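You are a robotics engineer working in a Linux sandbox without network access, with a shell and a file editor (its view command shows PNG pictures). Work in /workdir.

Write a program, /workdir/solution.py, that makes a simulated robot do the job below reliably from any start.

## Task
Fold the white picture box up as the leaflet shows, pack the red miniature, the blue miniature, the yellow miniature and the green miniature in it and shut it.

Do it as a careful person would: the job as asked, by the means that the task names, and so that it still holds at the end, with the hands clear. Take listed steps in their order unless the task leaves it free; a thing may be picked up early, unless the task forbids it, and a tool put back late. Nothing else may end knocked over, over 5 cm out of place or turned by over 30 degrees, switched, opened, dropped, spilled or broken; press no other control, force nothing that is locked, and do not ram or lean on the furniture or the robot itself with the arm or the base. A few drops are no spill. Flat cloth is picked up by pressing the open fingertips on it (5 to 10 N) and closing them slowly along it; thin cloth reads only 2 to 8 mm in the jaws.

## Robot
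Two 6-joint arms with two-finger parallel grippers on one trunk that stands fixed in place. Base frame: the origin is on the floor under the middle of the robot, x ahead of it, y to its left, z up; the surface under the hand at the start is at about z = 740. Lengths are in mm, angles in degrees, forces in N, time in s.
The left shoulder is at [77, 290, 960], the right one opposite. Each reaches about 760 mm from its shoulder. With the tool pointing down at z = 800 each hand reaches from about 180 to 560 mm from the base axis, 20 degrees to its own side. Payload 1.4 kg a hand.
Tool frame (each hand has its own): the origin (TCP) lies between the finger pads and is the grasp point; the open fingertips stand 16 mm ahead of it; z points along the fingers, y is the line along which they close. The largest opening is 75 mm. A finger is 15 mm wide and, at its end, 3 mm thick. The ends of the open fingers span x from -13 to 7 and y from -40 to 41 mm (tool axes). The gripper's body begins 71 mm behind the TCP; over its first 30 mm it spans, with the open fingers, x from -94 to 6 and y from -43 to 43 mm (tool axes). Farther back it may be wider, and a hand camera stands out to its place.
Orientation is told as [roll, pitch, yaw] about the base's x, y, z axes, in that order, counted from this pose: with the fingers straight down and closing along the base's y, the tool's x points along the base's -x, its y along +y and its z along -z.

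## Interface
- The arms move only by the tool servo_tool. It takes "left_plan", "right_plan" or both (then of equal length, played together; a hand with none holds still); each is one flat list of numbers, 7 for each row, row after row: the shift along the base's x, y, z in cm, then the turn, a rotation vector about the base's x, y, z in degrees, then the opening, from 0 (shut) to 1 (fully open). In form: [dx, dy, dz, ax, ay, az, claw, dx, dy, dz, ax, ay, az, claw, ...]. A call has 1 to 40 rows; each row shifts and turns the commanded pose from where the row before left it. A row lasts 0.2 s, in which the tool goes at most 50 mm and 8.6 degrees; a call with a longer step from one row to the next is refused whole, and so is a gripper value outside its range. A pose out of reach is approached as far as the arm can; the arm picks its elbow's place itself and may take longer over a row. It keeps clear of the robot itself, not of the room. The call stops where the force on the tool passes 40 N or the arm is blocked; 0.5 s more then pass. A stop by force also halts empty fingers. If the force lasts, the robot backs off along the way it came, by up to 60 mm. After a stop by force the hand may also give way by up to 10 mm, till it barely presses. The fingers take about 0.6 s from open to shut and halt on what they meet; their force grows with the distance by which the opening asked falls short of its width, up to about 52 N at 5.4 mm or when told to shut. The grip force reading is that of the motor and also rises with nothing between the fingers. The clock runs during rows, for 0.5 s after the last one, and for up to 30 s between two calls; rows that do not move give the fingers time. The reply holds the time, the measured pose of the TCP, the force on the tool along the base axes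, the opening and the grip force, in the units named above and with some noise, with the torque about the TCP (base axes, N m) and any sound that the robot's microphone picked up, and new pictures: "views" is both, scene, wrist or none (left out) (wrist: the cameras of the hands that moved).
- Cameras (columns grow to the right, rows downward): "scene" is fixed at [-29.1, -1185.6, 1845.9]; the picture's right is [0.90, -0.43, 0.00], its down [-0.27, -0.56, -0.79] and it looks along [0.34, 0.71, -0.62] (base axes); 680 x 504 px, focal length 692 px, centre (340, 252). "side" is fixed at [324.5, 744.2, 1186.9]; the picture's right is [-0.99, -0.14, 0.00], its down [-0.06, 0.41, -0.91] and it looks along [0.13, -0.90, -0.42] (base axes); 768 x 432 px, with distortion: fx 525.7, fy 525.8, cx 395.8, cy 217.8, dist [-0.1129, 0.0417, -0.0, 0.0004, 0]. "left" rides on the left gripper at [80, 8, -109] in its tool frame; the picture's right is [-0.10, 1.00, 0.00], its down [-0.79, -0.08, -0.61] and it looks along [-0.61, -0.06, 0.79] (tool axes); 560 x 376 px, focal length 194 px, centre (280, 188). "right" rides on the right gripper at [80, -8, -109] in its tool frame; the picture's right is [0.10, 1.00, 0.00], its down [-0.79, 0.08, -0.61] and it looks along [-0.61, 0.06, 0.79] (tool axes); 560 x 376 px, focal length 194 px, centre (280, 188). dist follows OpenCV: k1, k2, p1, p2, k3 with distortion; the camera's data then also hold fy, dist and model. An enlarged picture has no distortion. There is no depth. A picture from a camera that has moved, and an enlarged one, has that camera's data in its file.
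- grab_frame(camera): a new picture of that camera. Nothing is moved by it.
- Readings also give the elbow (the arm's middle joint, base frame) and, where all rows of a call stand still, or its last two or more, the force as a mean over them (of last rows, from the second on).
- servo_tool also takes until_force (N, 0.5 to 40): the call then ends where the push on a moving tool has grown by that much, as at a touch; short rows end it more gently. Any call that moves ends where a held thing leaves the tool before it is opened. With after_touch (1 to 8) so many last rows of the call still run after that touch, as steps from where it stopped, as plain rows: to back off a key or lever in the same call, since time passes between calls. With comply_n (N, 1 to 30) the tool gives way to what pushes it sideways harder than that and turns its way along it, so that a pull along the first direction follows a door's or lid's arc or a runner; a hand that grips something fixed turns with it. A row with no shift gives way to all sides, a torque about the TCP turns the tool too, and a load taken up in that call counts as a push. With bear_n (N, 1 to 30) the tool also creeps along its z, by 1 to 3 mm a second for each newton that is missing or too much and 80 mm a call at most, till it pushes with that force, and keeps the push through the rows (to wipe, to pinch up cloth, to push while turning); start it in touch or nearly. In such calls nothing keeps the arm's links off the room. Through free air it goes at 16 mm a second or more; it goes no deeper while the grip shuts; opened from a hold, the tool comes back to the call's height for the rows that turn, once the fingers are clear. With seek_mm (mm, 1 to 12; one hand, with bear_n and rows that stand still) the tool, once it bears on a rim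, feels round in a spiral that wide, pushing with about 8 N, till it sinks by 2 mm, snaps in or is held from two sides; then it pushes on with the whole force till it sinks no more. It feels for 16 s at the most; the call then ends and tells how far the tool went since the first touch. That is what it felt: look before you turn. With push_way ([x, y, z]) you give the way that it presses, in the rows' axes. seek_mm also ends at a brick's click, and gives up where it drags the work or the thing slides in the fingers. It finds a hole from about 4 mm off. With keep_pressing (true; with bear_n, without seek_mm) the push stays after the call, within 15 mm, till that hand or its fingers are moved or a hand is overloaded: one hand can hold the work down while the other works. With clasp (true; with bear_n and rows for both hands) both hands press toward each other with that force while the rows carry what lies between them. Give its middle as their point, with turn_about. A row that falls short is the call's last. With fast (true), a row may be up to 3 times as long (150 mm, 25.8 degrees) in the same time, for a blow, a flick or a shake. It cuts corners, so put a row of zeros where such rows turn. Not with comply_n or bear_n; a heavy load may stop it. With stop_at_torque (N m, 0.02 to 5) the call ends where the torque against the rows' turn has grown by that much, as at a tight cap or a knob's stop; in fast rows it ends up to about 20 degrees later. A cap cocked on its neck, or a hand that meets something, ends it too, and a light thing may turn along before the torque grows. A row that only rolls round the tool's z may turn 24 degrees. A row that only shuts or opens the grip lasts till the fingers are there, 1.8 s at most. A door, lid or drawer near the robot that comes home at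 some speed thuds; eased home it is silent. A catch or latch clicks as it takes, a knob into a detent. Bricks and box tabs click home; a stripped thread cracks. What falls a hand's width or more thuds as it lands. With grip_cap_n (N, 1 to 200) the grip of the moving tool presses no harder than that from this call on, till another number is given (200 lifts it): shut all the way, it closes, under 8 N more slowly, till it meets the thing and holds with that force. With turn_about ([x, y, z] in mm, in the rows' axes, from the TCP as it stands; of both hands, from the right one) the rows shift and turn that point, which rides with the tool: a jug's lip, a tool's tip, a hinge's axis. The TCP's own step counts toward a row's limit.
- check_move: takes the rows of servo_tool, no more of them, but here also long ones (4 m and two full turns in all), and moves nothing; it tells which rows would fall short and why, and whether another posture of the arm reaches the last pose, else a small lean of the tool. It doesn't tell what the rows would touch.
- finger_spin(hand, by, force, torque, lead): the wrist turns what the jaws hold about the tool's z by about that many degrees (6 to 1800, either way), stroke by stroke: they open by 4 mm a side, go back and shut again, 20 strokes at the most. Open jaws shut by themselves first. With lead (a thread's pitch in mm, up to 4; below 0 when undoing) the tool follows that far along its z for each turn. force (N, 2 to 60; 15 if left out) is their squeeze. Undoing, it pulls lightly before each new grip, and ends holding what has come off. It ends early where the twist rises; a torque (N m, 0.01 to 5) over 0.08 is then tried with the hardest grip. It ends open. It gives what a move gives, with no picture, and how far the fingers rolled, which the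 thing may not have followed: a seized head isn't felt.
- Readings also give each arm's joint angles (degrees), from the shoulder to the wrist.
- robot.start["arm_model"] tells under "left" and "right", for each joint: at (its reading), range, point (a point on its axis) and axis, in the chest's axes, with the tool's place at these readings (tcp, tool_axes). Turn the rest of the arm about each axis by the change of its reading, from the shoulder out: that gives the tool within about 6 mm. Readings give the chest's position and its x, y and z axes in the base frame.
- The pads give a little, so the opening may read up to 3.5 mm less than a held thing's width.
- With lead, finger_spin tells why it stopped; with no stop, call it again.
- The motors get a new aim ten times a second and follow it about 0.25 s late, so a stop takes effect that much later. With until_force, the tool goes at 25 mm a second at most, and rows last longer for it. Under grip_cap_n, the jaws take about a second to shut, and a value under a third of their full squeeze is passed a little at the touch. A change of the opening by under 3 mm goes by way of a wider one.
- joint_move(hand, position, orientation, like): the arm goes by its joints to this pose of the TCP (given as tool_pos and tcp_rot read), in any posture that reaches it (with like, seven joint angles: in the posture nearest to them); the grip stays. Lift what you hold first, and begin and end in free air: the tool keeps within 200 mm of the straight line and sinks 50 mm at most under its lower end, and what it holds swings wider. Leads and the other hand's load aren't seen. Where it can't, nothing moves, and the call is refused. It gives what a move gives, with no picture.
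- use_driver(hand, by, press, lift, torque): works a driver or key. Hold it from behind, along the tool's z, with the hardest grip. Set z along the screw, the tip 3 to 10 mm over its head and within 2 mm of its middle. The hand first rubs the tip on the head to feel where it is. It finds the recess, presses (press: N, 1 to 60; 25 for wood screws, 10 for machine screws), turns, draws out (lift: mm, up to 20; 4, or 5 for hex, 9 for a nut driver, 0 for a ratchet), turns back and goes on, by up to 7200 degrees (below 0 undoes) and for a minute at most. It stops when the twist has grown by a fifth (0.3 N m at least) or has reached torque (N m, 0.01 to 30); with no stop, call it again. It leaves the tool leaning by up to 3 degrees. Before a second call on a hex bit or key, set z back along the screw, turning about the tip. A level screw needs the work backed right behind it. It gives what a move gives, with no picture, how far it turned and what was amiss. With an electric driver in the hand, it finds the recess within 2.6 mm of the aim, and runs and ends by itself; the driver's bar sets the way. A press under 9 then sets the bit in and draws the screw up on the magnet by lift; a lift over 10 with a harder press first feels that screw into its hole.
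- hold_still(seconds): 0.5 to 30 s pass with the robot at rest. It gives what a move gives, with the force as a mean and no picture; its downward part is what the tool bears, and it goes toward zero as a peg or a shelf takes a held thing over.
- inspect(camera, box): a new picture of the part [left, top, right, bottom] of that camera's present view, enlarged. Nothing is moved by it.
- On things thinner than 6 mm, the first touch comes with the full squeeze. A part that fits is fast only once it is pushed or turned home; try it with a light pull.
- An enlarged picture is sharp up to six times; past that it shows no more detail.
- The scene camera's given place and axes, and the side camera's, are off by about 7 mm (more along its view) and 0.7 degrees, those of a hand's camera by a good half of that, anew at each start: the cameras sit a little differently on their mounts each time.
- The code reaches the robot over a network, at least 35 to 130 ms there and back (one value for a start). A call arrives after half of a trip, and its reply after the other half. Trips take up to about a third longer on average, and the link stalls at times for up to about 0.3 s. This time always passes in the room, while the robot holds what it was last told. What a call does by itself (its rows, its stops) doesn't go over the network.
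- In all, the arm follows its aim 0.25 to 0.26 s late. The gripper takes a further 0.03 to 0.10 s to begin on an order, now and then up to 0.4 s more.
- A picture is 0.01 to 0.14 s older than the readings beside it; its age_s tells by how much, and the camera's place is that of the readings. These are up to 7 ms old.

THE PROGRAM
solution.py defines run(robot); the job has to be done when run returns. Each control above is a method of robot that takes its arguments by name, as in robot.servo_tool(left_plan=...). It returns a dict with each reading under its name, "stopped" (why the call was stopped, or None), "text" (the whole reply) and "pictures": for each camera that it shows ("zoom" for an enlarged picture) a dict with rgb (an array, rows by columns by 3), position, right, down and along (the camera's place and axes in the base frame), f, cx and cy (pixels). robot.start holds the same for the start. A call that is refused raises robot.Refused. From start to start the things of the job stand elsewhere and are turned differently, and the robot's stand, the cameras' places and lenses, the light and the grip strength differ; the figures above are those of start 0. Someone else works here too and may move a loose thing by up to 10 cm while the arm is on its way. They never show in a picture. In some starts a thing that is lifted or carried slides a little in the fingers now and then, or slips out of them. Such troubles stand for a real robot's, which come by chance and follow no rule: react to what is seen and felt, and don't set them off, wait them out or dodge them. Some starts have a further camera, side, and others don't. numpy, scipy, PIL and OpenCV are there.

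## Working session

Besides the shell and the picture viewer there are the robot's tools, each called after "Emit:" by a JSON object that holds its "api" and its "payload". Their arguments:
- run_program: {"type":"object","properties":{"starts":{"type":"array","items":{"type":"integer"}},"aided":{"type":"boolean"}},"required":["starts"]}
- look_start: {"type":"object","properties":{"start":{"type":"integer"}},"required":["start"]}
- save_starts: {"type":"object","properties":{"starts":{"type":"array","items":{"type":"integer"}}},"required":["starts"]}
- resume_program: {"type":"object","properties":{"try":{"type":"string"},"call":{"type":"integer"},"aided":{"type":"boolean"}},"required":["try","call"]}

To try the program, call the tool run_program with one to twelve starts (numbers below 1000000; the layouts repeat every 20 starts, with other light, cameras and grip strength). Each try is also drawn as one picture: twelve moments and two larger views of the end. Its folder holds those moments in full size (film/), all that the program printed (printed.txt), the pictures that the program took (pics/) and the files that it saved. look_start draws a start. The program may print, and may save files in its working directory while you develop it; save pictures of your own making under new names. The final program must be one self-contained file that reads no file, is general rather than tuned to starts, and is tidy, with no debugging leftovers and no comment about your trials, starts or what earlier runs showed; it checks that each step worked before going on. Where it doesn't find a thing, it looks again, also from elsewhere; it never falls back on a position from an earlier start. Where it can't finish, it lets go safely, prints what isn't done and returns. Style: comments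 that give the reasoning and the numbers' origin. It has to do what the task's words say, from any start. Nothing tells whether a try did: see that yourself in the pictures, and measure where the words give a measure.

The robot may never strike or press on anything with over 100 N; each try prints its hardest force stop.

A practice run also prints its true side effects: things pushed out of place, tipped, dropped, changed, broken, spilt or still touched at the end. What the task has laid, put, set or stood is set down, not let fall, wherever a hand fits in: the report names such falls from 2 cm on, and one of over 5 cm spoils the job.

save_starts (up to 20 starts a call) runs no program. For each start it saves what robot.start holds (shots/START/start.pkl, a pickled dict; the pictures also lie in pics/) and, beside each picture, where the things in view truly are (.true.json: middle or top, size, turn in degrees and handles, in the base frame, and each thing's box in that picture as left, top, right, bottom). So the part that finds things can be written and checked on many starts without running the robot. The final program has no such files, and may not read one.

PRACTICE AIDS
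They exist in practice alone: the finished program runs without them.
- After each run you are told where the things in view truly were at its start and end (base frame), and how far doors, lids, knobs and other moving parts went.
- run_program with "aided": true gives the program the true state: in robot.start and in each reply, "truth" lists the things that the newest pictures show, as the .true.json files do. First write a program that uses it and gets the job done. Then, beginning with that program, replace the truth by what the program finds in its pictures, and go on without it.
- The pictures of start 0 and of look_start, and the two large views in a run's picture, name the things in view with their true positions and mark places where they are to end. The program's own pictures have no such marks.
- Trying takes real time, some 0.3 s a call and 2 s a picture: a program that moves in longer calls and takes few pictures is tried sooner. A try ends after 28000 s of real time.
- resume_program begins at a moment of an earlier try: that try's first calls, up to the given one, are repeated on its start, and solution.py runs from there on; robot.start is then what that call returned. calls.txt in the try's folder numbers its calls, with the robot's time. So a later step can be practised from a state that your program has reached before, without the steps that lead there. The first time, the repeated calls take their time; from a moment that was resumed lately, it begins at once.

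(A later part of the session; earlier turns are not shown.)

```bash
cd /workdir && cat src/job.py | head -520
```

```text
CLEAR = 75.0
FRONT = ('front', 'top', 'inner')
HEEL = vec(6, 0, 16)
SLOTS = vec((39, -32), (-39, -32), (39, 32), (-39, 32))
REACH = {'side': 39.0, 'wing': 30.5, 'flap': 32.6, 'inner': 36.4}


class Trouble(Exception):
    pass


def sin(degrees):
    return np.sin(np.radians(degrees))


def cos(degrees):
    return np.cos(np.radians(degrees))


def sprung(angle):
    return max(0.0, 0.6 * (angle - 15))


class Pinch:
    def __init__(self, job, arm, name, along, lean):
        self.job, self.arm, self.name = job, arm, name
        i = BLANK.names.index(name)
        self.axis = BLANK.axis[i]
        self.out = np.cross(UP, self.axis)
        self.reach = REACH[name.rstrip('+-')]
        self.hinge = BLANK.pivot[i] + np.abs(self.axis) * along + UP * CARD / 2
        own = arm.own
        self.upright = turn(-own * lean, 0, 0) @ turn(0, 0, -own * 90) @ DOWN if self.out[0] else turn(0, -lean, 0) @ DOWN
        self.corner = -6 * np.sign(np.round(self.upright[2, 0], 3))
        self.inward = -np.sign(self.upright[:, 1] @ self.out)

    def R(self, roll):
        return self.job.heading() @ turn(self.axis * roll) @ self.upright

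    def anchor(self, opening):
        return vec(self.corner, self.inward * opening / 2, 16)

    def spot(self, inset, height=0.0):
        return self.job.place(*(self.hinge - self.out * inset + UP * height))

    def force(self, down):
        return vec(down / 4 * max(0, 1 - self.roll / 30) * (self.out[0] < 0), 0, -down)

    def aim(self, inset, opening, roll):
        self.inset, self.opening, self.wide, self.roll = inset, opening, opening, roll
        return self

    def straddle(self, angle, shift=0.0):
        inset = (-1.5 if angle < 16 else 3) + shift
        return self.aim(inset, inset + self.reach * cos(angle) + 6, -0.5)

    def target(self, height):
        return self.spot(self.inset, height), self.R(self.roll), self.anchor(self.opening)

    def land(self, down, both=False):
        self.arm.settle().to(*self.target(10), step=8).to(*self.target(0), step=3)
        self.foot = self.anchor(0 if both else self.opening)
        self.arm.to(point=self.foot, push=self.force(down))

    def ease(self):
        excess = np.linalg.norm(self.arm.force()) - 31
        if excess > 0:
            self.arm.to(point=self.foot, push=self.arm.push * (1 - excess / np.linalg.norm(self.arm.push)))

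    def bite(self, force, lift=0.0):
        arm = self.arm
        if not arm.wait(1, claw=arm.opening() - 5.5).go():
            return False
        for k in range(9):
            self.job.trace(arm)
            if arm.grip() > force:
                break
            if k > 2 and lift:
                self.opening = arm.opening()
                self.tilt(self.roll + lift, 1)
            if not arm.wait(1, claw=min(arm.claw - 1.05, arm.opening() - 2.2)).go():
                return False
        self.opening = arm.opening()
        return arm.grip() > 5

    def tilt(self, roll, step):
        self.roll = roll
        self.arm.to(R=self.R(roll), point=self.anchor(self.opening), push=self.arm.push, step=step)

    def twist(self, roll, down):
        self.roll = roll
        order = self.arm.claw - (1.05 if self.arm.grip() < 11 else 0)
        self.arm.to(*self.target(0), self.force(down), order, 2)

    def leave(self):
        self.arm.to(point=self.anchor(self.opening), push=-UP * 4, claw=self.wide + 4, step=3)
        self.arm.to(self.spot(5, 6), self.R(3), self.anchor(self.wide + 4), step=7)
        self.job.rise(self.arm)


class Job:
    def __init__(self, robot):
        self.robot, self.rig = robot, Rig(robot)
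        self.left, self.right = self.rig.left, self.rig.right
        self.eye = Tracker(self.rig)
        self.box = self.eye.box
        self.arms = self.left, self.right
        self.tints, self.minis, self.packed, self.board, self.outset = {}, {}, {}, np.zeros((0, 2)), 0

    def heading(self):
        return turn(0, 0, self.box[3])

    def place(self, *point):
        return self.box[:3] + self.heading() @ vec(*point)

    def angle(self, name):
        return self.eye.angles[BLANK.names.index(name)]

    def on(self, name, point, **angles):
        bent = [angles.get(n, a) for n, a in zip(BLANK.names, self.eye.angles)]
        R, t = BLANK.frames(self.box, bent)
        i = BLANK.names.index(name)
        return t[i] + R[i] @ vec(*point)

    def view(self, camera):
        return View(self.robot.grab_frame(camera=camera)['pictures'][camera], self.tints[camera])

    def doubt_lid(self, by=8):
        self.eye.expect(by, back=self.angle('back'), lid=self.angle('lid'))

    def look(self, *arms):
        eye = self.eye
        views = [self.view(arm.name) for arm in arms]
        shots = [eye.take(arm, view) for arm, view in zip(arms, views)]
        eye.loosen(3, 1.5)
        x, P = eye.x.copy(), eye.P.copy()
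        self.looked(shots, None)
        fits = []
        for guess in ('as known', 'front sprung', 'lid moved', 'box moved'):
            eye.x[:], eye.P = x, P.copy()
            if guess == 'front sprung':
                if self.angle('top') < 20 or self.rig.clicks >= 2:
                    continue
                eye.expect(10, front=53, top=40, inner=0.7 * self.angle('inner'))
            if guess == 'lid moved':
                self.doubt_lid(10)
            if guess == 'box moved':
                eye.relocate(*find_box([self.view('scene'), *views], eye.angles, self.box[[0, 1, 3]], (120, 120, 36)))
            score, *rest = eye.fit(shots)
            fits.append((score - 10 * len(fits), *rest))
            _, share, eye.x[:], eye.P = max(fits, key=lambda fit: fit[0])
            if share > GOOD:
                break
        for shot in shots:
            eye.aim(*shot)
        self.looked(shots, fits)
        if share < POOR:
            eye.x[:], eye.P = x, P
            raise Trouble('the box is not to be seen')
        return views

    def sight(self, *arms):
        before = self.box.copy()
        views = self.look(*arms)
        if (np.abs(self.box - before) > (15, 15, 15, 8)).any():
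            raise Trouble('the box has moved')
        return views

    def overview(self, aside=0, ahead=None):
        x, pitch = (np.interp(ahead or self.box[0], (350, 580), span) for span in ((365, 430), (-7, -20)))
        y = aside + (0 if ahead else np.clip(self.box[1] - 30, -30, 40))
        self.gather({arm: (vec(x, arm.own * max(70, arm.own * y + 130), TABLE + 230), turn(0, pitch, 0) @ DOWN, SHUT_TIP, SPAN)
                     for arm in self.arms})
        return self.look(*self.arms)

    def check(self, name, least):
        for aside in (0, 110):
            if self.eye.doubts()[BLANK.names.index(name)] > 6:
                self.let_go()
                self.overview(aside)
        if self.angle(name) < least:
            raise Trouble('the %s stands at %.0f degrees' % (name, self.angle(name)))

    def let_go(self):
        self.rig.go()
        for arm in self.arms:
            if arm.at()[2] < TABLE + CLEAR - 10 or arm.grip() > 5:
                arm.to(step=3).wait(1, claw=min(SPAN, arm.opening() + 22) if arm.opening() > 1 else 0)
                try:
                    p, R = arm.goal()
                    arm.to(p - R[:, 2] * 25, step=10)
                    self.rise(arm)
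                except Unreachable:
                    pass
                arm.go()

    def rise(self, arm, height=CLEAR):
        p, R = arm.goal()
        tip = p + R @ SHUT_TIP
        if tip[2] < TABLE + height - 3:
            arm.to(vec(*tip[:2], TABLE + height), step=20)

    def route(self, arm, place, R, point=SHUT_TIP, claw=None):
        claw = arm.claw if claw is None else claw
        card = np.vstack([dots @ R.T + t for dots, R, t in zip(BLANK.dots, *self.eye.frames())])
        route = Route(arm, self.right if arm is self.left else self.left, np.c_[card, np.zeros(len(card))], max(claw, arm.claw))
        path = route.find(arm.posture(place, R, point))
        self.routed(route, path)
        for q in path:
            arm.swing(q, arm.claw if len(path) > 1 and q is path[0] else claw)
        return arm

    def travel(self, arm, *target, **options):
        for _ in range(3):
            if self.route(arm, *target, **options).go():
                return
            arm.resync()
        raise Trouble('the %s arm is held up' % arm.name)

    def gather(self, targets):
        for arm in sorted(targets, key=lambda arm: arm.own * (arm.at() - targets[arm][0])[1]):
            self.travel(arm, *targets[arm])

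    def park(self, arm):
        self.travel(arm, vec(330, arm.own * 360, TABLE + 235), DOWN, claw=SPAN)

    def locate(self):
        views = {name: View(self.robot.start['pictures'][name]) for name in ('scene', 'left', 'right')}
        for arm in self.arms:
            self.eye.take(arm, views[arm.name])
        for name, view in views.items():
            view.tint = self.tints[name] = table_tint(view)
        self.box[2] = TABLE
        self.eye.relocate(*find_box(views.values(), self.eye.angles, vec(370, 50, 0), (150, 240, 48)))

    def calibrate(self):
        pictures = {self.left: [], self.right: []}
        views = ((40, 150, 150, -20, 0, -20), (90, 130, 110, -10, -20, -75), (60, 130, 100, -35, 0, 30))
        for ahead, aside, height, roll, pitch, yaw in views:
            for arm, own in ((self.left, 1), (self.right, -1)):
                place = vec(max(self.box[0] + ahead, 340), np.clip(self.box[1] - 60, -60, 60) + own * aside, TABLE + height)
                arm.swing(arm.posture(place, turn(roll * own, pitch, 0) @ turn(0, 0, yaw * own) @ DOWN), SPAN)
            self.rig.go()
            for arm, view in zip(pictures, self.look(*self.arms)):
                pictures[arm].append(view)
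        self.outset = max(0, table_edge(sum(pictures.values(), [])) - 230)
        for arm in pictures:
            self.eye.see_fingers(arm, pictures[arm])

    def stance(self, arm, lean, yaw):
        return self.heading() @ turn(-arm.own * lean, 0, 0) @ turn(0, 0, -arm.own * yaw) @ DOWN

    def press(self, spots, force, lean=15, opening=SPAN, square=True):
        undo = np.eye(3) if square else self.heading().T
        self.gather({arm: (self.place(*spot, 16), undo @ self.stance(arm, lean, 90), HEEL, opening)
                     for arm, spot in spots.items()})
        self.sight(*spots)
        for arm, spot in spots.items():
            arm.settle().to(self.place(*spot, CARD), point=HEEL, step=3).to(point=HEEL, push=-UP * force)
        self.rig.go()

    def lift(self, arm):
        arm.to(step=3)
        self.rise(arm)

    def drag(self, goal):
        spots = {}
        for arm, y in ((self.left, 86), (self.right, -142)):
            spots[arm] = (-82 if self.place(-82, y, 0)[0] > 240 + self.outset else 82, y)
        self.press(spots, 13, lean=18, opening=0, square=False)
        start = {arm: self.place(*spot, CARD) for arm, spot in spots.items()}
        ways = {arm: (goal[:3] + (*spot, CARD) - start[arm]) * 1.1 for arm, spot in spots.items()}
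        extra = {arm: ways[arm] / max(4, np.linalg.norm(ways[arm])) * 6.5 for arm in spots}
        legs = int(max(np.linalg.norm(way) for way in ways.values()) / 60) + 1
        for share in [*(np.arange(1, legs + 1) / legs), 1, 1]:
            for arm in spots:
                arm.to(start[arm] + ways[arm] * share, point=HEEL, push=extra[arm] - UP * 13, step=10)
            self.rig.go()
            for arm in spots:
                extra[arm] = np.clip(extra[arm] + arm.lack(HEEL) * (1, 1, 0), -12, 12)
        for arm in spots:
            arm.to(point=HEEL, push=-UP * 13)
            self.lift(arm)
            arm.wait(1, claw=SPAN)
        self.rig.go()
        self.box[:] = goal
        self.eye.loosen(8, 3)
        self.look(*self.arms)

    def handle(self, height, tipped=0, unfolded=0):
        angle = self.angle('side+') - unfolded
        tip = turn(0, -tipped, 0)
        y = (65 if self.angle('ear+') < 45 else 20) + height * 0.6
        point = vec(-91.5, 0, CARD / 2) + tip @ vec(183 + height * cos(angle), y, height * sin(angle))
        return self.place(*point), self.heading() @ tip @ turn(0, 90 - angle, 0) @ turn(-33, 0, 0) @ turn(0, 0, -90) @ DOWN

    def take_handle(self):
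        self.travel(self.left, *self.handle(55), claw=36)
        self.sight(self.left)
        self.left.settle().to(*self.handle(14), step=8).wait(1, claw=0).go()
        if self.left.opening() < 1:
            raise Trouble('the far side is not in the fingers')

    def leave_handle(self):
        self.left.to(*self.handle(14), step=8).wait(1, claw=30)
        self.rise(self.left)
        self.left.wait(1, claw=SPAN).go()
        self.eye.loosen(5, 2)

    def carry(self, goal):
        self.park(self.right)
        self.take_handle()
        self.left.to(*self.handle(14, 3), step=8)
        self.box[:] = goal
        self.left.to(*self.handle(14, 3), step=12).go()
        self.left.insist(2)
        self.leave_handle()
        self.look(self.left)

    def prise(self):
        self.travel(self.left, *self.handle(55), claw=36)
        self.press({self.right: (-103, -62)}, 20, lean=23, opening=0)
        self.take_handle()
        way = [(tipped, tipped * 0.3) for tipped in range(5, 61, 5)]
        for tipped, unfolded in way:
            self.left.to(*self.handle(14, tipped, unfolded), push=turn(0, -tipped, 0) @ UP * min(2, tipped / 10))
        self.rig.hold(10)
        self.note('side- side+')
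        for tipped, unfolded in way[-2:3:-1]:
            self.left.to(*self.handle(14, tipped, unfolded))
        self.lift(self.right.wait(len(self.left.rows)))
        self.rig.go()
        self.left.to(*self.handle(14, 10), step=8)
        self.leave_handle()
        self.eye.expect(12, **{'side-': 33})

    def room(self, y):
        R, t = BLANK.frames(vec(0, y, 0, 0), self.eye.angles)
        rim = BLANK.rim(R, t, vec(0, 0, 1000))[0]
        level = np.abs(rim[:, 1:2] - self.board[:, 1]) < 10
        return (self.board[:, 0] - rim[:, :1])[level].min(initial=1000)

    def slide(self, x, y, margin):
        goal = vec(min(x + self.outset, self.room(y) - margin - 3), y, self.box[2], 0)
        for tries in range(6):
            if (np.abs(goal - self.box) < (8 + 2 * tries, 25, 9, 4 + tries / 2)).all():
                return
            self.carry(goal) if self.angle('side+') > 65 else self.drag(goal)
        raise Trouble('the blank does not slide into place')

    def lever(self, shift, *hands):
        angle = self.angle(hands[0].name)
        catcher = hands[-1] if angle < 7 else None
        for hand in hands:
            hand.aim(13, hand.reach + 17, -3) if hand is catcher else hand.straddle(angle, shift)
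        self.gather({hand.arm: (*hand.target(hand.reach * sin(angle) + 22), hand.opening) for hand in hands})
        self.sight(*[hand.arm for hand in hands])
        for hand in hands:
            hand.land(23, both=hand is catcher)
        good = self.rig.go()
        for hand in hands:
            self.trace(hand.arm, 1)
            hand.ease()
        good = good and self.rig.go()
        if good and catcher:
            good = catcher.bite(8.5)
            catcher.tilt(3, 1.1)
            self.rig.go()
        for hand in hands:
            if good and hand is catcher:
                hand.arm.wait(1, claw=hand.opening + 7).go()
                hand.straddle(7, shift)
                hand.arm.to(step=3).to(*hand.target(14), claw=hand.opening, step=8, gradually=True).go()
                hand.land(23)
                self.rig.go()
                hand.ease()
                self.rig.go()
            good = good and hand.bite(12.5, 0.4)
        for roll in (5, 10, 16, 24, 32, 41, 50) if good else ():
            for hand in hands:
                hand.twist(roll, np.interp(roll + angle, (20, 50), (23, 10)))
            self.rig.go()
            if max(hand.arm.grip() for hand in hands) < 1:
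                break
            if roll in (10, 50):
                self.probe(hands[0])
        else:
            self.rig.hold(5)
        for hand in hands:
            hand.leave()
        self.rig.go()
        self.eye.expect(12, **{hands[0].name: sprung(max(angle, 7) + hands[0].roll)})

    def overfold(self, hand, final):
        start, arm = self.angle(hand.name), hand.arm
        hand.aim(12, 12 + hand.reach * cos(start) + 8, 0)
        self.travel(arm, *hand.target(hand.reach * sin(start) + 15), hand.opening)
        self.sight(arm)
        hand.land(12)
        arm.wait(1, claw=hand.opening - 8).go()
        for hand.roll, share in ((8, 0.7), (15, 0.5), (22, 0.35), (29, 0.2), (35, 0), (45, 0), (final, 0)):
            hand.opening = max(CARD, hand.wide * share)
            hand.inset = min(hand.inset, max(CARD, hand.opening / 3))
            arm.to(*hand.target(0), hand.force(10), hand.wide * share, 3, True).go()
        self.rig.hold(15)
        self.note(hand.name)
        folded = arm.opening() > 1
        arm.to(hand.spot(CARD), hand.R(20), hand.anchor(CARD), -UP * 4, step=4).go()
        arm.to(hand.spot(10, 2), hand.R(5), hand.anchor(30), claw=30, step=5)
        self.rise(arm)
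        self.rig.go()
        self.eye.expect(4.5 if folded else 12, **{hand.name: 83 if folded else start})

    def crease(self, name):
        far = name == 'side+'
        for shift in (0, 0, 2, -1, 3, 0, 2, -2, 4, 0, 2, -1):
            angle = self.angle(name)
            if angle > 74:
                return
            self.slide(338, 0, 24) if far else self.slide(362, 0, 2)
            if angle < 16 and not far:
                self.prise()
            elif angle < 16:
                self.lever(shift, Pinch(self, self.left, name, 72, 20), Pinch(self, self.right, name, -72, 22))
            else:
                self.park(self.right)
                hand = Pinch(self, self.left, name, 30, 20 if far else 20 + self.outset / 4)
                self.lever(shift, hand) if angle < 33 else self.overfold(hand, 55 if far else 51)
            self.look(self.left)
        self.check(name, 74)

    def fold_far_side(self):
        self.crease('side+')

    def fold_near_side(self):
        self.crease('side-')

    def sweep(self, arm, name, final):
        i = BLANK.names.index(name)
        side, end = np.sign(BLANK.outline[i][0, 0]), np.sign(BLANK.pivot[i, 1])
        R = self.stance(arm, 0, -55)
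        if side > 0:
            R = turn(0, -10, 0) @ R
        def spot(angle, height=0):
            return self.on(name, (side * np.interp(angle, (-10, 25), (117, 108)), end * 126, -6), **{name: angle}) + UP * height
        start = self.angle(name) - 30
        self.eye.expect(6, **{name: self.angle(name)})
        self.travel(arm, spot(start, 45), R, claw=0)
        self.sight(arm)
        arm.settle().to(spot(start), step=8)
        for angle in np.arange(start + 12, final, 12):
            arm.to(spot(angle), step=8)
        arm.to(spot(final)).go()
        arm.insist(3)
        self.rig.hold(10)
        arm.to(spot(120), step=8).to(spot(95), step=8).to(spot(70), step=8).to(spot(70, 50), step=15).go()
        self.eye.expect(10, **{name: 0.6 * final})
        self.look(arm)

    def tuck(self, arm, name, enough):
        final = 158 if name.endswith('+') else 153
        for _ in range(4):
            if self.angle(name) > enough:
                return
            self.sweep(arm, name, final)
            final = min(175, final + (92 - self.angle(name)) / 0.6)
        self.check(name, enough - 5)

    def doubt_sides(self):
        self.eye.expect(4.5, **{name: min(self.angle(name), 80) for name in ('side+', 'side-')})

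    def fold_ears(self):
        self.slide(362, 0, 2)
        for arm, holder, y, pair, enough in ((self.left, self.right, -150, 'ear', 78), (self.right, self.left, 140, 'heel', 84)):
            if min(self.angle(pair + '+'), self.angle(pair + '-')) > enough:
                continue
            self.park(arm)
            self.doubt_sides()
            self.press({holder: (0, y)}, 20)
            for name in (pair + '+', pair + '-'):
                self.tuck(arm, name, enough)
            self.lift(holder)
            self.rise(arm)
            self.rig.go()

    def wall_grip(self, arm, name, y, height, lean, angle=None):
        side, angle = 1 if name.endswith('+') else -1, angle or self.angle(name)
        return (self.on(name, (side * (91.5 + height), y - arm.own * (14 - height) * sin(lean), CARD / 2), **{name: angle}),
                self.heading() @ turn(0, side * (90 - angle), 0) @ self.heading().T @ self.stance(arm, lean, 90))

    def roll_pose(self, front, top, inner, tilt, opening=0):
        return (self.on('inner', (0, np.interp(front, (20, 70), (168, 165)), -1), front=front, top=top, inner=inner),
                self.heading() @ turn(-tilt, 0, 0) @ DOWN, vec(0, -opening / 2, 16))

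    def straighten(self):
        self.park(self.right)
        self.take_handle()
        self.left.to(*self.handle(14, unfolded=self.angle('side+') - 96), push=-UP * 10, step=3)
        self.rig.hold(12)
        self.note('side+')
        self.eye.expect(3, **{'side+': 84})
        self.leave_handle()

    def raise_front(self):
        arm, holder = self.left, self.right
        front, top, inner = (self.angle(name) for name in FRONT)
        flat = front < 12
        front = 4 if flat else front - 6
        def pose(front, top, opening=0):
            return self.roll_pose(front, top, inner, np.interp(front + top + inner, (90, 155), (55, -6)), opening)
        def grip(height, angle=None):
            return self.wall_grip(holder, 'side-', -55, height, 32, angle)
        back = self.heading() @ vec(0, 35, 0)
        place, R, point = pose(front, top)
        self.gather({arm: (place + back + UP * 25, R, point, 0), holder: (*grip(55), SHUT_TIP, 36)})
        self.sight(arm, holder)
        place = pose(front, top)[0]
        holder.settle().to(*grip(14), step=8).wait(1, claw=0)
```

```bash
cd /workdir && sed -n 520,990p src/job.py
```

```text
        holder.settle().to(*grip(14), step=8).wait(1, claw=0)
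        arm.settle().to(place + back, step=8).go()
        if holder.opening() < 1:
            raise Trouble('the near side is not in the fingers')
        if flat:
            holder.to(grip(14)[0] + UP * 25, turn(0, 4, 0) @ grip(14)[1], step=8).go()
        arm.to(place, step=8).go()
        holder.to(*grip(14), step=8).to(push=vec(2, 2, -22)).go()
        self.eye.expect(3, front=front + 2)
        self.look(holder)
        root = vec(0, 0, 30)
        held, origin = holder.at(root), self.box[:3].copy()
        way = [(angle, top) for angle in range(15, 91, 15) if angle > front]
        way += [(90, angle) for angle in (15, 30, 45, 60) if top < angle < 68 - inner]
        way += [(90, 68 - inner), (90, 68 - inner, 18)]
        extra = np.zeros(3)
        for stage in way:
            bent = sum(stage[:2]) + inner
            push = self.heading() @ vec(0, -sin(bent), cos(bent)) * np.interp(bent, (90, 115, 160), (2, 7, 8))
            for _ in range(4):
                place, R, point = pose(*stage)
                arm.to(place, R, point, push + extra, -2 * point[1], 6, True).go()
                extra = np.clip(extra + arm.lack(point), -9, 9)
                self.box[:2] = (origin + holder.at(root) - held)[:2]
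                if np.linalg.norm(arm.at(point) - place) < 5:
                    break
            if stage[0] == 75:
                holder.to(R=grip(14, 95)[1], point=root, push=holder.push, step=4).go()
            if len(stage) > 2 or bent == 135: self.note('front top inner ear+ ear- side+ side-')

    def bear_down(self, arm, place, R, point, force):
        for down in (force, force + 4, force + 8):
            arm.to(place, R, point, -UP * min(down, 26), -2 * point[1], 3, True).wait(3).go()
            if (arm.at(point) - place)[2] < 4:
                break
        return (arm.at(point) - place)[2] < 9

    def roll_inner(self):
        arm, holder = self.left, self.right
        self.bear_down(arm, *self.roll_pose(90, 90, 0, 0, 18), 22)
        self.note('front top inner ear+ ear- side+ side-')
        holder.to(step=4).wait(1, claw=24)
        arm.wait(15).go()
        self.rise(holder)
        holder.to(holder.at() * (1, 1, 0) + (0, -70, TABLE + 90)).go()
        self.note('front top inner ear+ ear- side+ side-')
        inward = self.heading() @ vec(0, -1.5, -8)
        for top, tilt, opening in ((68, -7, 18), (68, -7, 43), (72, 14, 43), (78, 13, 34)):
            arm.to(*self.roll_pose(90, top, 8, tilt, opening), inward, opening, 4, True).go()
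            if top > 70: self.note('front top inner ear+ ear- side+ side-')
        for opening, tilt, force in ((31, 9, 14), (27, 4, 12), (24, 0, 11), (21, 0, 10), (18, 0, 9), (15, 0, 8), (12, 0, 8), (9, 0, 8)):
            inner = np.degrees(np.arccos((opening - 9) / 23))
            if not self.bear_down(arm, *self.roll_pose(90, 90, inner, tilt, opening), force):
                self.note('front top inner ear+ ear- side+ side-')
                return False
            if opening in (31, 27): self.note('front top inner ear+ ear- side+ side-')
        arm.wait(4, claw=6).go()
        if arm.opening() < 7.3:
            return False
        for rock in (6, 12, -6, -12, 0):
            arm.to(self.place(0, 93.5, 14), self.heading() @ turn(rock, 0, 0) @ DOWN, push=-UP * 12, step=3).wait(4).go()
        self.note('front top inner ear+ ear- side+ side-')
        arm.to(step=3).wait(3, claw=40)
        self.rise(arm)
        self.eye.expect(2, front=90, top=77, inner=103, **{'side+': 89, 'side-': 89, 'ear+': 90, 'ear-': 90})
        self.eye.loosen(5, 2)
        return True

    def seat(self):
        arm = self.left
        self.park(self.right)
        for x in (0, 40, -40):
            self.travel(arm, self.place(x, 91, 58), self.stance(arm, 0, 90), claw=0)
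            self.sight(arm)
            if not self.front_stands():
                break
            arm.settle().to(self.place(x, 91, 44), step=4).to(push=-UP * 28).wait(10).go()
            self.note('front top inner side+')
            self.lift(arm)
            self.rig.go()
            if self.rig.clicks >= 2:
                return True
        return False

    def front_stands(self):
        return self.angle('front') > 78 and self.angle('top') + self.angle('inner') > 160

    def fold_front(self):
        if not self.front_stands():
            self.slide(362, 0, 2)
            self.straighten()
            self.rig.clicks = 0
            self.raise_front()
            if not self.roll_inner():
                self.eye.expect(10, front=53, top=54, inner=15)
                self.eye.loosen(8, 3)
                self.doubt_sides()
                raise Trouble('the inner wall does not roll over')
        if not self.seat():
            self.eye.expect(10, **{name: self.angle(name) for name in FRONT})
            self.overview()
            if not self.front_stands() or self.angle('top') < 80:
                raise Trouble('the tabs are not in their slots')
        self.eye.expect(1, front=90, top=90, inner=90)

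    def front_grip(self, height=16, tipped=0):
        tip = turn(-tipped, 0, 0)
        return self.place(*(vec(0, 98, 0) + tip @ vec(0, -5, height))), self.heading() @ tip @ DOWN

    def holds_front(self):
        return self.left.claw == 6.5 and 6.8 < self.left.opening() < 13

    def take_front(self):
        self.park(self.right)
        self.eye.expect(1, front=90, top=90, inner=90)
        self.travel(self.left, *self.front_grip(60), claw=36)
        self.sight(self.left)
        self.left.settle().to(*self.front_grip(), step=8).wait(1, claw=6.5).to(push=-UP * 14).go()
        if not self.holds_front():
            raise Trouble('the front wall is not in the fingers')

    def stands(self, x, y, yaw):
        return (np.abs(self.box[[0, 1, 3]] - (x, y, yaw)) < (12, 20, 7)).all()

    def hold_at(self, x, y, yaw, lifted=8):
        if not self.holds_front():
            self.take_front()
        if self.stands(x, y, yaw):
            return
        self.left.to(*self.front_grip(16 + lifted, -1), step=8)
        self.box[[0, 1, 3]] = x, y, yaw
        self.left.to(*self.front_grip(16 + lifted, -1), step=8).to(*self.front_grip(), step=4).to(push=-UP * 14).go()
        self.eye.loosen(6, 3)
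        self.look(self.left, self.right)
        if not self.holds_front():
            raise Trouble('the front wall has slipped from the fingers')

    def opened(self):
        return self.angle('back') + self.angle('lid')

    def lid_stands(self):
        return self.opened() > 47 and self.angle('back') > 25

    def raise_lid(self):
        arm, start = self.right, self.opened()
        def pose(bent):
            back = min(bent, 90)
            return (self.on('lid', (0, np.interp(bent, (30, 70), (-332, -295)), -2), back=back, lid=bent - back),
                    self.heading() @ turn(np.interp(bent, (55, 120), (55, 35)), 0, 0) @ DOWN)
        if self.lid_stands():
            return
        self.hold_at(360, 20, 0)
        under = max(1.5, start - 8)
        back = self.heading() @ vec(0, -45, 0)
        self.travel(arm, pose(under)[0] + back + UP * 20, pose(under)[1], claw=0)
        self.sight(arm, self.left)
        place = pose(under)[0]
        arm.settle().to(place + back, step=8)
        if start < 10:
            self.left.to(*self.front_grip(16, 9), step=3).go()
        arm.to(place, step=8).go()
        self.left.to(*self.front_grip(), step=3).to(push=-UP * 14).go()
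        for bent in np.arange(55, under + 3, -5)[::-1]:
            arm.to(*pose(bent), step=20)
        for y, z, force in ((-155, 47, 0), (-139, 53, 3), (-116, 58, 5), (-96, 59, 5)):
            arm.to(self.place(0, y, z), push=self.heading() @ vec(0, force, force / 5), step=8 if force else 20)
        self.rig.hold(10); self.note('back lid top', arm, 'scene')
        for bent in range(90, 126, 5):
            arm.to(*pose(bent), step=20)
        self.rig.hold(3)
        for bent in range(115, 40, -10):
            arm.to(*pose(bent), step=20)
        self.rig.go()
        self.eye.expect(8, back=44, lid=17)
        self.look_at_lid()
        if not self.lid_stands():
            raise Trouble('the lid does not stay up')

    def edge_grip(self, name, point, out, lean, **angles):
        bent = [angles.get(n, a) for n, a in zip(BLANK.names, self.eye.angles)]
        R, t = BLANK.frames(self.box, bent)
        i = BLANK.names.index(name)
        z, x = vec(-out * sin(lean), cos(lean), 0), vec(-out * cos(lean), -sin(lean), 0)
        return t[i] + R[i] @ vec(*point, CARD / 2), R[i] @ np.c_[x, np.cross(z, x), z]

    def stand_back(self):
        self.travel(self.right, vec(380, -380, TABLE + 190), turn(25, -15, 0) @ DOWN)

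    def grip_edge(self, pose, hover):
        self.travel(self.right, *pose(hover), claw=50)
        self.sight(self.right)
        self.right.settle().to(*pose(0), step=10).wait(1, claw=0).go()
        if self.right.opening() < 1:
            self.doubt_lid()
            raise Trouble('the edge of the lid is not in the fingers')

    def fold_wing(self, name):
        arm, side = self.right, 1 if name.endswith('+') else -1
        def pose(angle, off=0):
            return self.edge_grip(name, (side * (110 + off * sin(10)), -285 - off * cos(10)), side, 10, **{name: angle})
        start = self.angle(name)
        if start > 81:
            return
        self.raise_lid()
        self.hold_at(345, 65, -20)
        self.grip_edge(lambda off: pose(start, off), 50)
        for angle in np.arange(start + 10, 150, 7):
            arm.to(*pose(angle))
        arm.to(*pose(152)).go()
        self.rig.hold(15)
        self.note('back lid flap ' + name, arm)
        folded = arm.opening() > 1
        for angle in range(145, 84, -10):
            arm.to(*pose(angle))
        arm.wait(1, claw=22).to(*pose(85, 55), step=15).go()
        self.eye.expect(2 if folded else 12, **{name: 86 if folded else 45})
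        self.look_at_lid()
        self.check(name, 81)

    def look_at_lid(self):
        self.doubt_lid()
        self.stand_back()
        self.look(self.right, self.left)

    def fold_near_wing(self):
        self.fold_wing('wing-')

    def fold_far_wing(self):
        self.fold_wing('wing+')

    def fold_flap(self):
        arm, start = self.right, self.angle('flap')
        def pose(angle, lowered=0, off=0):
            return self.edge_grip('flap', (-off * sin(35), -329 - off * cos(35)), 1, -35, flap=angle,
                                  back=self.angle('back') - lowered)
        if start > 52:
            return
        self.hold_at(335, 20, 20)
        self.grip_edge(lambda off: pose(start, 0, off), 55)
        low = max(0, self.opened() - 36)
        for angle in np.arange(112, start + 4, -8)[::-1]:
            arm.to(*pose(angle, min(low, (angle - start) / 2)))
        self.rig.hold(10)
        self.note('back lid flap', arm)
        folded = arm.opening() > 1
        for angle in range(104, 63, -8):
            arm.to(*pose(angle, low * np.interp(angle, (64, 104), (0.5, 1))))
        arm.wait(1, claw=30).to(*pose(64, low / 2, 60), step=15).go()
        self.eye.expect(3 if folded else 12, flap=65 if folded else 30, back=self.angle('back') - low / 2)
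        self.look_at_lid()
        self.check('flap', 52)

    def put_box(self, x, y):
        if not self.stands(x, y, 0):
            self.hold_at(x, y, 0, 2 if self.packed else 8)
        if self.holds_front():
            self.left.to(step=3).wait(1, claw=36)
            self.rise(self.left)
            self.rig.go()

    def note_mini(self, colour, pose):
        self.minis[colour] = pose
        local = self.heading().T @ (pose[:3] - self.box[:3])
        self.packed.pop(colour, None)
        if np.abs(local[:2]).max() < 80:
            self.packed[colour] = vec(*local[:2], (pose[3] - self.box[3] + 90) % 180 - 90)

    def survey(self):
        missing = set(CHROMA)
        stations = [(0, 580), (0, None), (110, 580), (-110, 580)]
        for station in stations[1::-1] + stations[2:] if self.packed else stations:
            views = self.overview(*station)
            for colour in list(missing):
                found = [(np.linalg.norm(pose[:3] - view.eye), pose) for view in views
                         for pose in [self.find_mini(view, colour)] if pose is not None]
                if found:
                    self.note_mini(colour, min(found, key=lambda entry: entry[0])[1])
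                    missing.remove(colour)
            if not missing:
                return
        for colour in missing - set(self.packed):
            raise Trouble('the %s miniature is not to be seen' % colour)

    def find_board(self):
        self.survey()
        poses = np.array(list(self.minis.values()))
        heading = turn(0, 0, np.median(poses[:, 3]))[:2, :2]
        self.board = np.array([pose[:2] + heading @ (-42.5, y) for pose in poses for y in range(-45, 46, 5)])
        self.row = np.median(poses, 0)

    def find_mini(self, view, colour, floor=BOARD_TOP):
        return find_mini(view, colour, self.eye.frames(), floor)

    def mini_grip(self, pose, tilt, height=0):
        heading = turn(0, 0, pose[3])
        return pose[:3] + heading @ vec(-5 - 0.3 * height, 0, 2 + 6 * sin(tilt) + height), heading @ turn(0, -tilt, 0) @ DOWN

    def reach_for(self, pose, slot):
        poses = pose, vec(*self.place(*slot, CARD), self.box[3])
        for spare in (15, 4):
            for tilt in range(6, 40, 3):
                for arm in sorted(self.arms, key=lambda arm: -arm.own * pose[1]):
                    try:
                        if min(arm.chain.room(arm.posture(*self.mini_grip(end + (ahead, 0, 0, 0), tilt, height)))
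                               for end in poses for height in (0, 70) for ahead in (0, spare)) > 3:
                            return arm, tilt
                    except Unreachable:
                        pass
        raise Trouble('a miniature is out of reach')

    def pick(self, colour, slot):
        for _ in range(3):
            known = self.minis[colour]
            arm, tilt = self.reach_for(known, slot)
            self.park(self.right if arm is self.left else self.left)
            self.chose(arm, tilt, known)
            self.travel(arm, *self.mini_grip(known, tilt, 50), claw=SPAN)
            pose = self.find_mini(self.look(arm)[0], colour)
            if pose is None:
                break
            self.minis[colour] = pose
            if np.abs(pose - known).max() < 12:
                arm.settle().to(*self.mini_grip(pose, tilt, 18), step=10).go()
                arm.settle().to(*self.mini_grip(pose, tilt), step=5).wait(1, claw=44).go()
                p, R = arm.pose()
                arm.to(*self.mini_grip(pose, tilt, 58), step=10).go()
                return arm, tilt, R.T @ (pose[:3] - p) * (1, 0, 1)
        raise Trouble('the %s miniature has moved' % colour)

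    def free_slot(self):
        def space(slot):
            return min((np.max(np.abs(slot - other[:2]) / (70, 64)) for other in self.packed.values()), default=2)
        return max(SLOTS, key=lambda slot: min(space(slot), 0.95))

    def stow(self, colour):
        slot = self.free_slot()
        arm, tilt, foot = self.pick(colour, slot)
        def over(height):
            return self.place(*slot, CARD + height), self.heading() @ turn(0, -tilt, 0) @ DOWN, foot
        def held():
            if not 45 < arm.opening() < 56:
                raise Trouble('the %s miniature is not in the fingers' % colour)
        for _ in range(3):
            held()
            before = self.box.copy()
            self.travel(arm, *over(60))
            view, = self.look(arm)
            if np.abs(self.box - before).max() < 12:
                break
        held()
        p, R = arm.pose()
        seen = self.find_mini(view, colour, arm.at(foot)[2])
        if seen is not None:
            self.in_hand(R.T @ (seen[:3] - p) - foot)
            foot = R.T @ (seen[:3] - p) * (1, 0, 1)
        arm.settle().to(*over(20), step=8).go()
        arm.settle().to(*over(0), step=3).to(point=foot, push=-UP * 3).go()
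        self.note('', arm)
        arm.wait(2, claw=58).to(*over(70), step=10).go()
        self.packed[colour] = vec(*slot, 0)
        self.stowed(colour)

    def pack(self):
        x = max(360, self.row[0] - 172)
        self.put_box(x, np.clip(self.row[1] - 15, max(-80, x - 450), 120))
        self.survey()
        for colour in CHROMA:
            if colour not in self.packed:
                self.stow(colour)
        self.survey()
        if len(self.packed) < len(CHROMA):
            raise Trouble('a miniature lies outside the box')

    def shut(self):
        arm, horn = self.right, self.left
        def pose(bent):
            back = min(bent, 90)
            return (self.on('lid', (0, np.interp(bent, (55, 110), (-305, -235)), -2), back=back, lid=bent - back),
                    self.heading() @ turn(np.interp(bent, (55, 165), (55, 28)), 0, 0) @ DOWN)
        corner = vec(0, -17, 7)
        def guide(tilt, height=0, drawn=0):
            R = self.heading() @ turn(-tilt, 0, 0) @ DOWN
            return self.place(0, 88.2, 42 + height) - R[:, 2] * drawn, R, corner
        def press(bent, force):
            arm.to(*pose(bent), push=self.heading() @ vec(0, sin(bent), cos(bent)) * force, step=5)
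        self.put_box(np.clip(self.box[0], 350, 375), np.clip(self.box[1], 0, 40))
        start = self.opened()
        self.travel(horn, *guide(52, 20), claw=34)
        self.travel(arm, self.on('lid', (0, np.interp(start, (55, 110), (-305, -235)), -30)), pose(start)[1], claw=0)
        self.sight(horn, arm)
        horn.settle().to(*guide(52), step=3).to(point=corner, push=-UP * 3).go()
        for bent in np.arange(start - 10, 135, 6):
            arm.to(*pose(bent), step=15)
        for bent in (140, 148, 155, 160, 164):
            press(bent, 2.5)
        smooth = self.rig.go()
        self.note('back lid flap wing+ wing-', arm)
        if smooth:
            for tilt, force in ((44, 3), (36, 2), (28, 1), (15, 0)):
                horn.to(*guide(tilt), -UP * force, step=3)
            self.rig.go()
            for bent, force in ((167, 5), (170, 7), (172, 9), (174, 10)):
                press(bent, force)
            smooth = self.rig.go()
            self.note('back lid flap', arm)
        horn.to(*guide(22), step=3).to(*guide(24, 0, 30), step=4).to(*guide(35, 20, 70), step=15).go()
        if smooth:
            press(180, 15)
            smooth = arm.wait(10).go() and 32 < arm.at()[2] - TABLE < 46
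            self.note('back lid flap wing+ wing-', arm)
        arm.to(step=3)
        self.rise(arm, 150 if smooth else 260)
        self.rig.go()
        if smooth:
            self.eye.expect(4.5, back=87, lid=93)
            self.eye.expect(2, flap=85)
        else:
            self.eye.expect(10, back=45, lid=40)
        self.overview()
        if self.opened() < 165:
            self.eye.expect(8, flap=60)
            raise Trouble('the lid does not stay shut')

    def attempt(self, step):
        for tries in range(6):
            try:
                if tries:
                    self.let_go()
                    self.overview()
                step()
                return self.rig.go() or True
            except (Trouble, Unreachable) as trouble:
                self.troubled(trouble)
        return False

    def troubled(self, trouble):
        print(trouble)

    def chose(self, *a):
        pass

    def in_hand(self, off):
        pass

    def looked(self, shots, quality):
        pass

    def stowed(self, colour):
        pass

    def routed(self, route, path):
        pass

    def note(self, name, arm=None, cam=None):
        pass

    def shot(self, *a):
        pass

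    def probe(self, hand):
        pass

    def trace(self, arm, force=0):
        pass


STEPS = ['locate', 'calibrate', 'find_board', 'fold_far_side', 'fold_near_side', 'fold_ears', 'fold_front', 'raise_lid', 'fold_near_wing', 'fold_far_wing', 'fold_flap', 'pack', 'shut']
```

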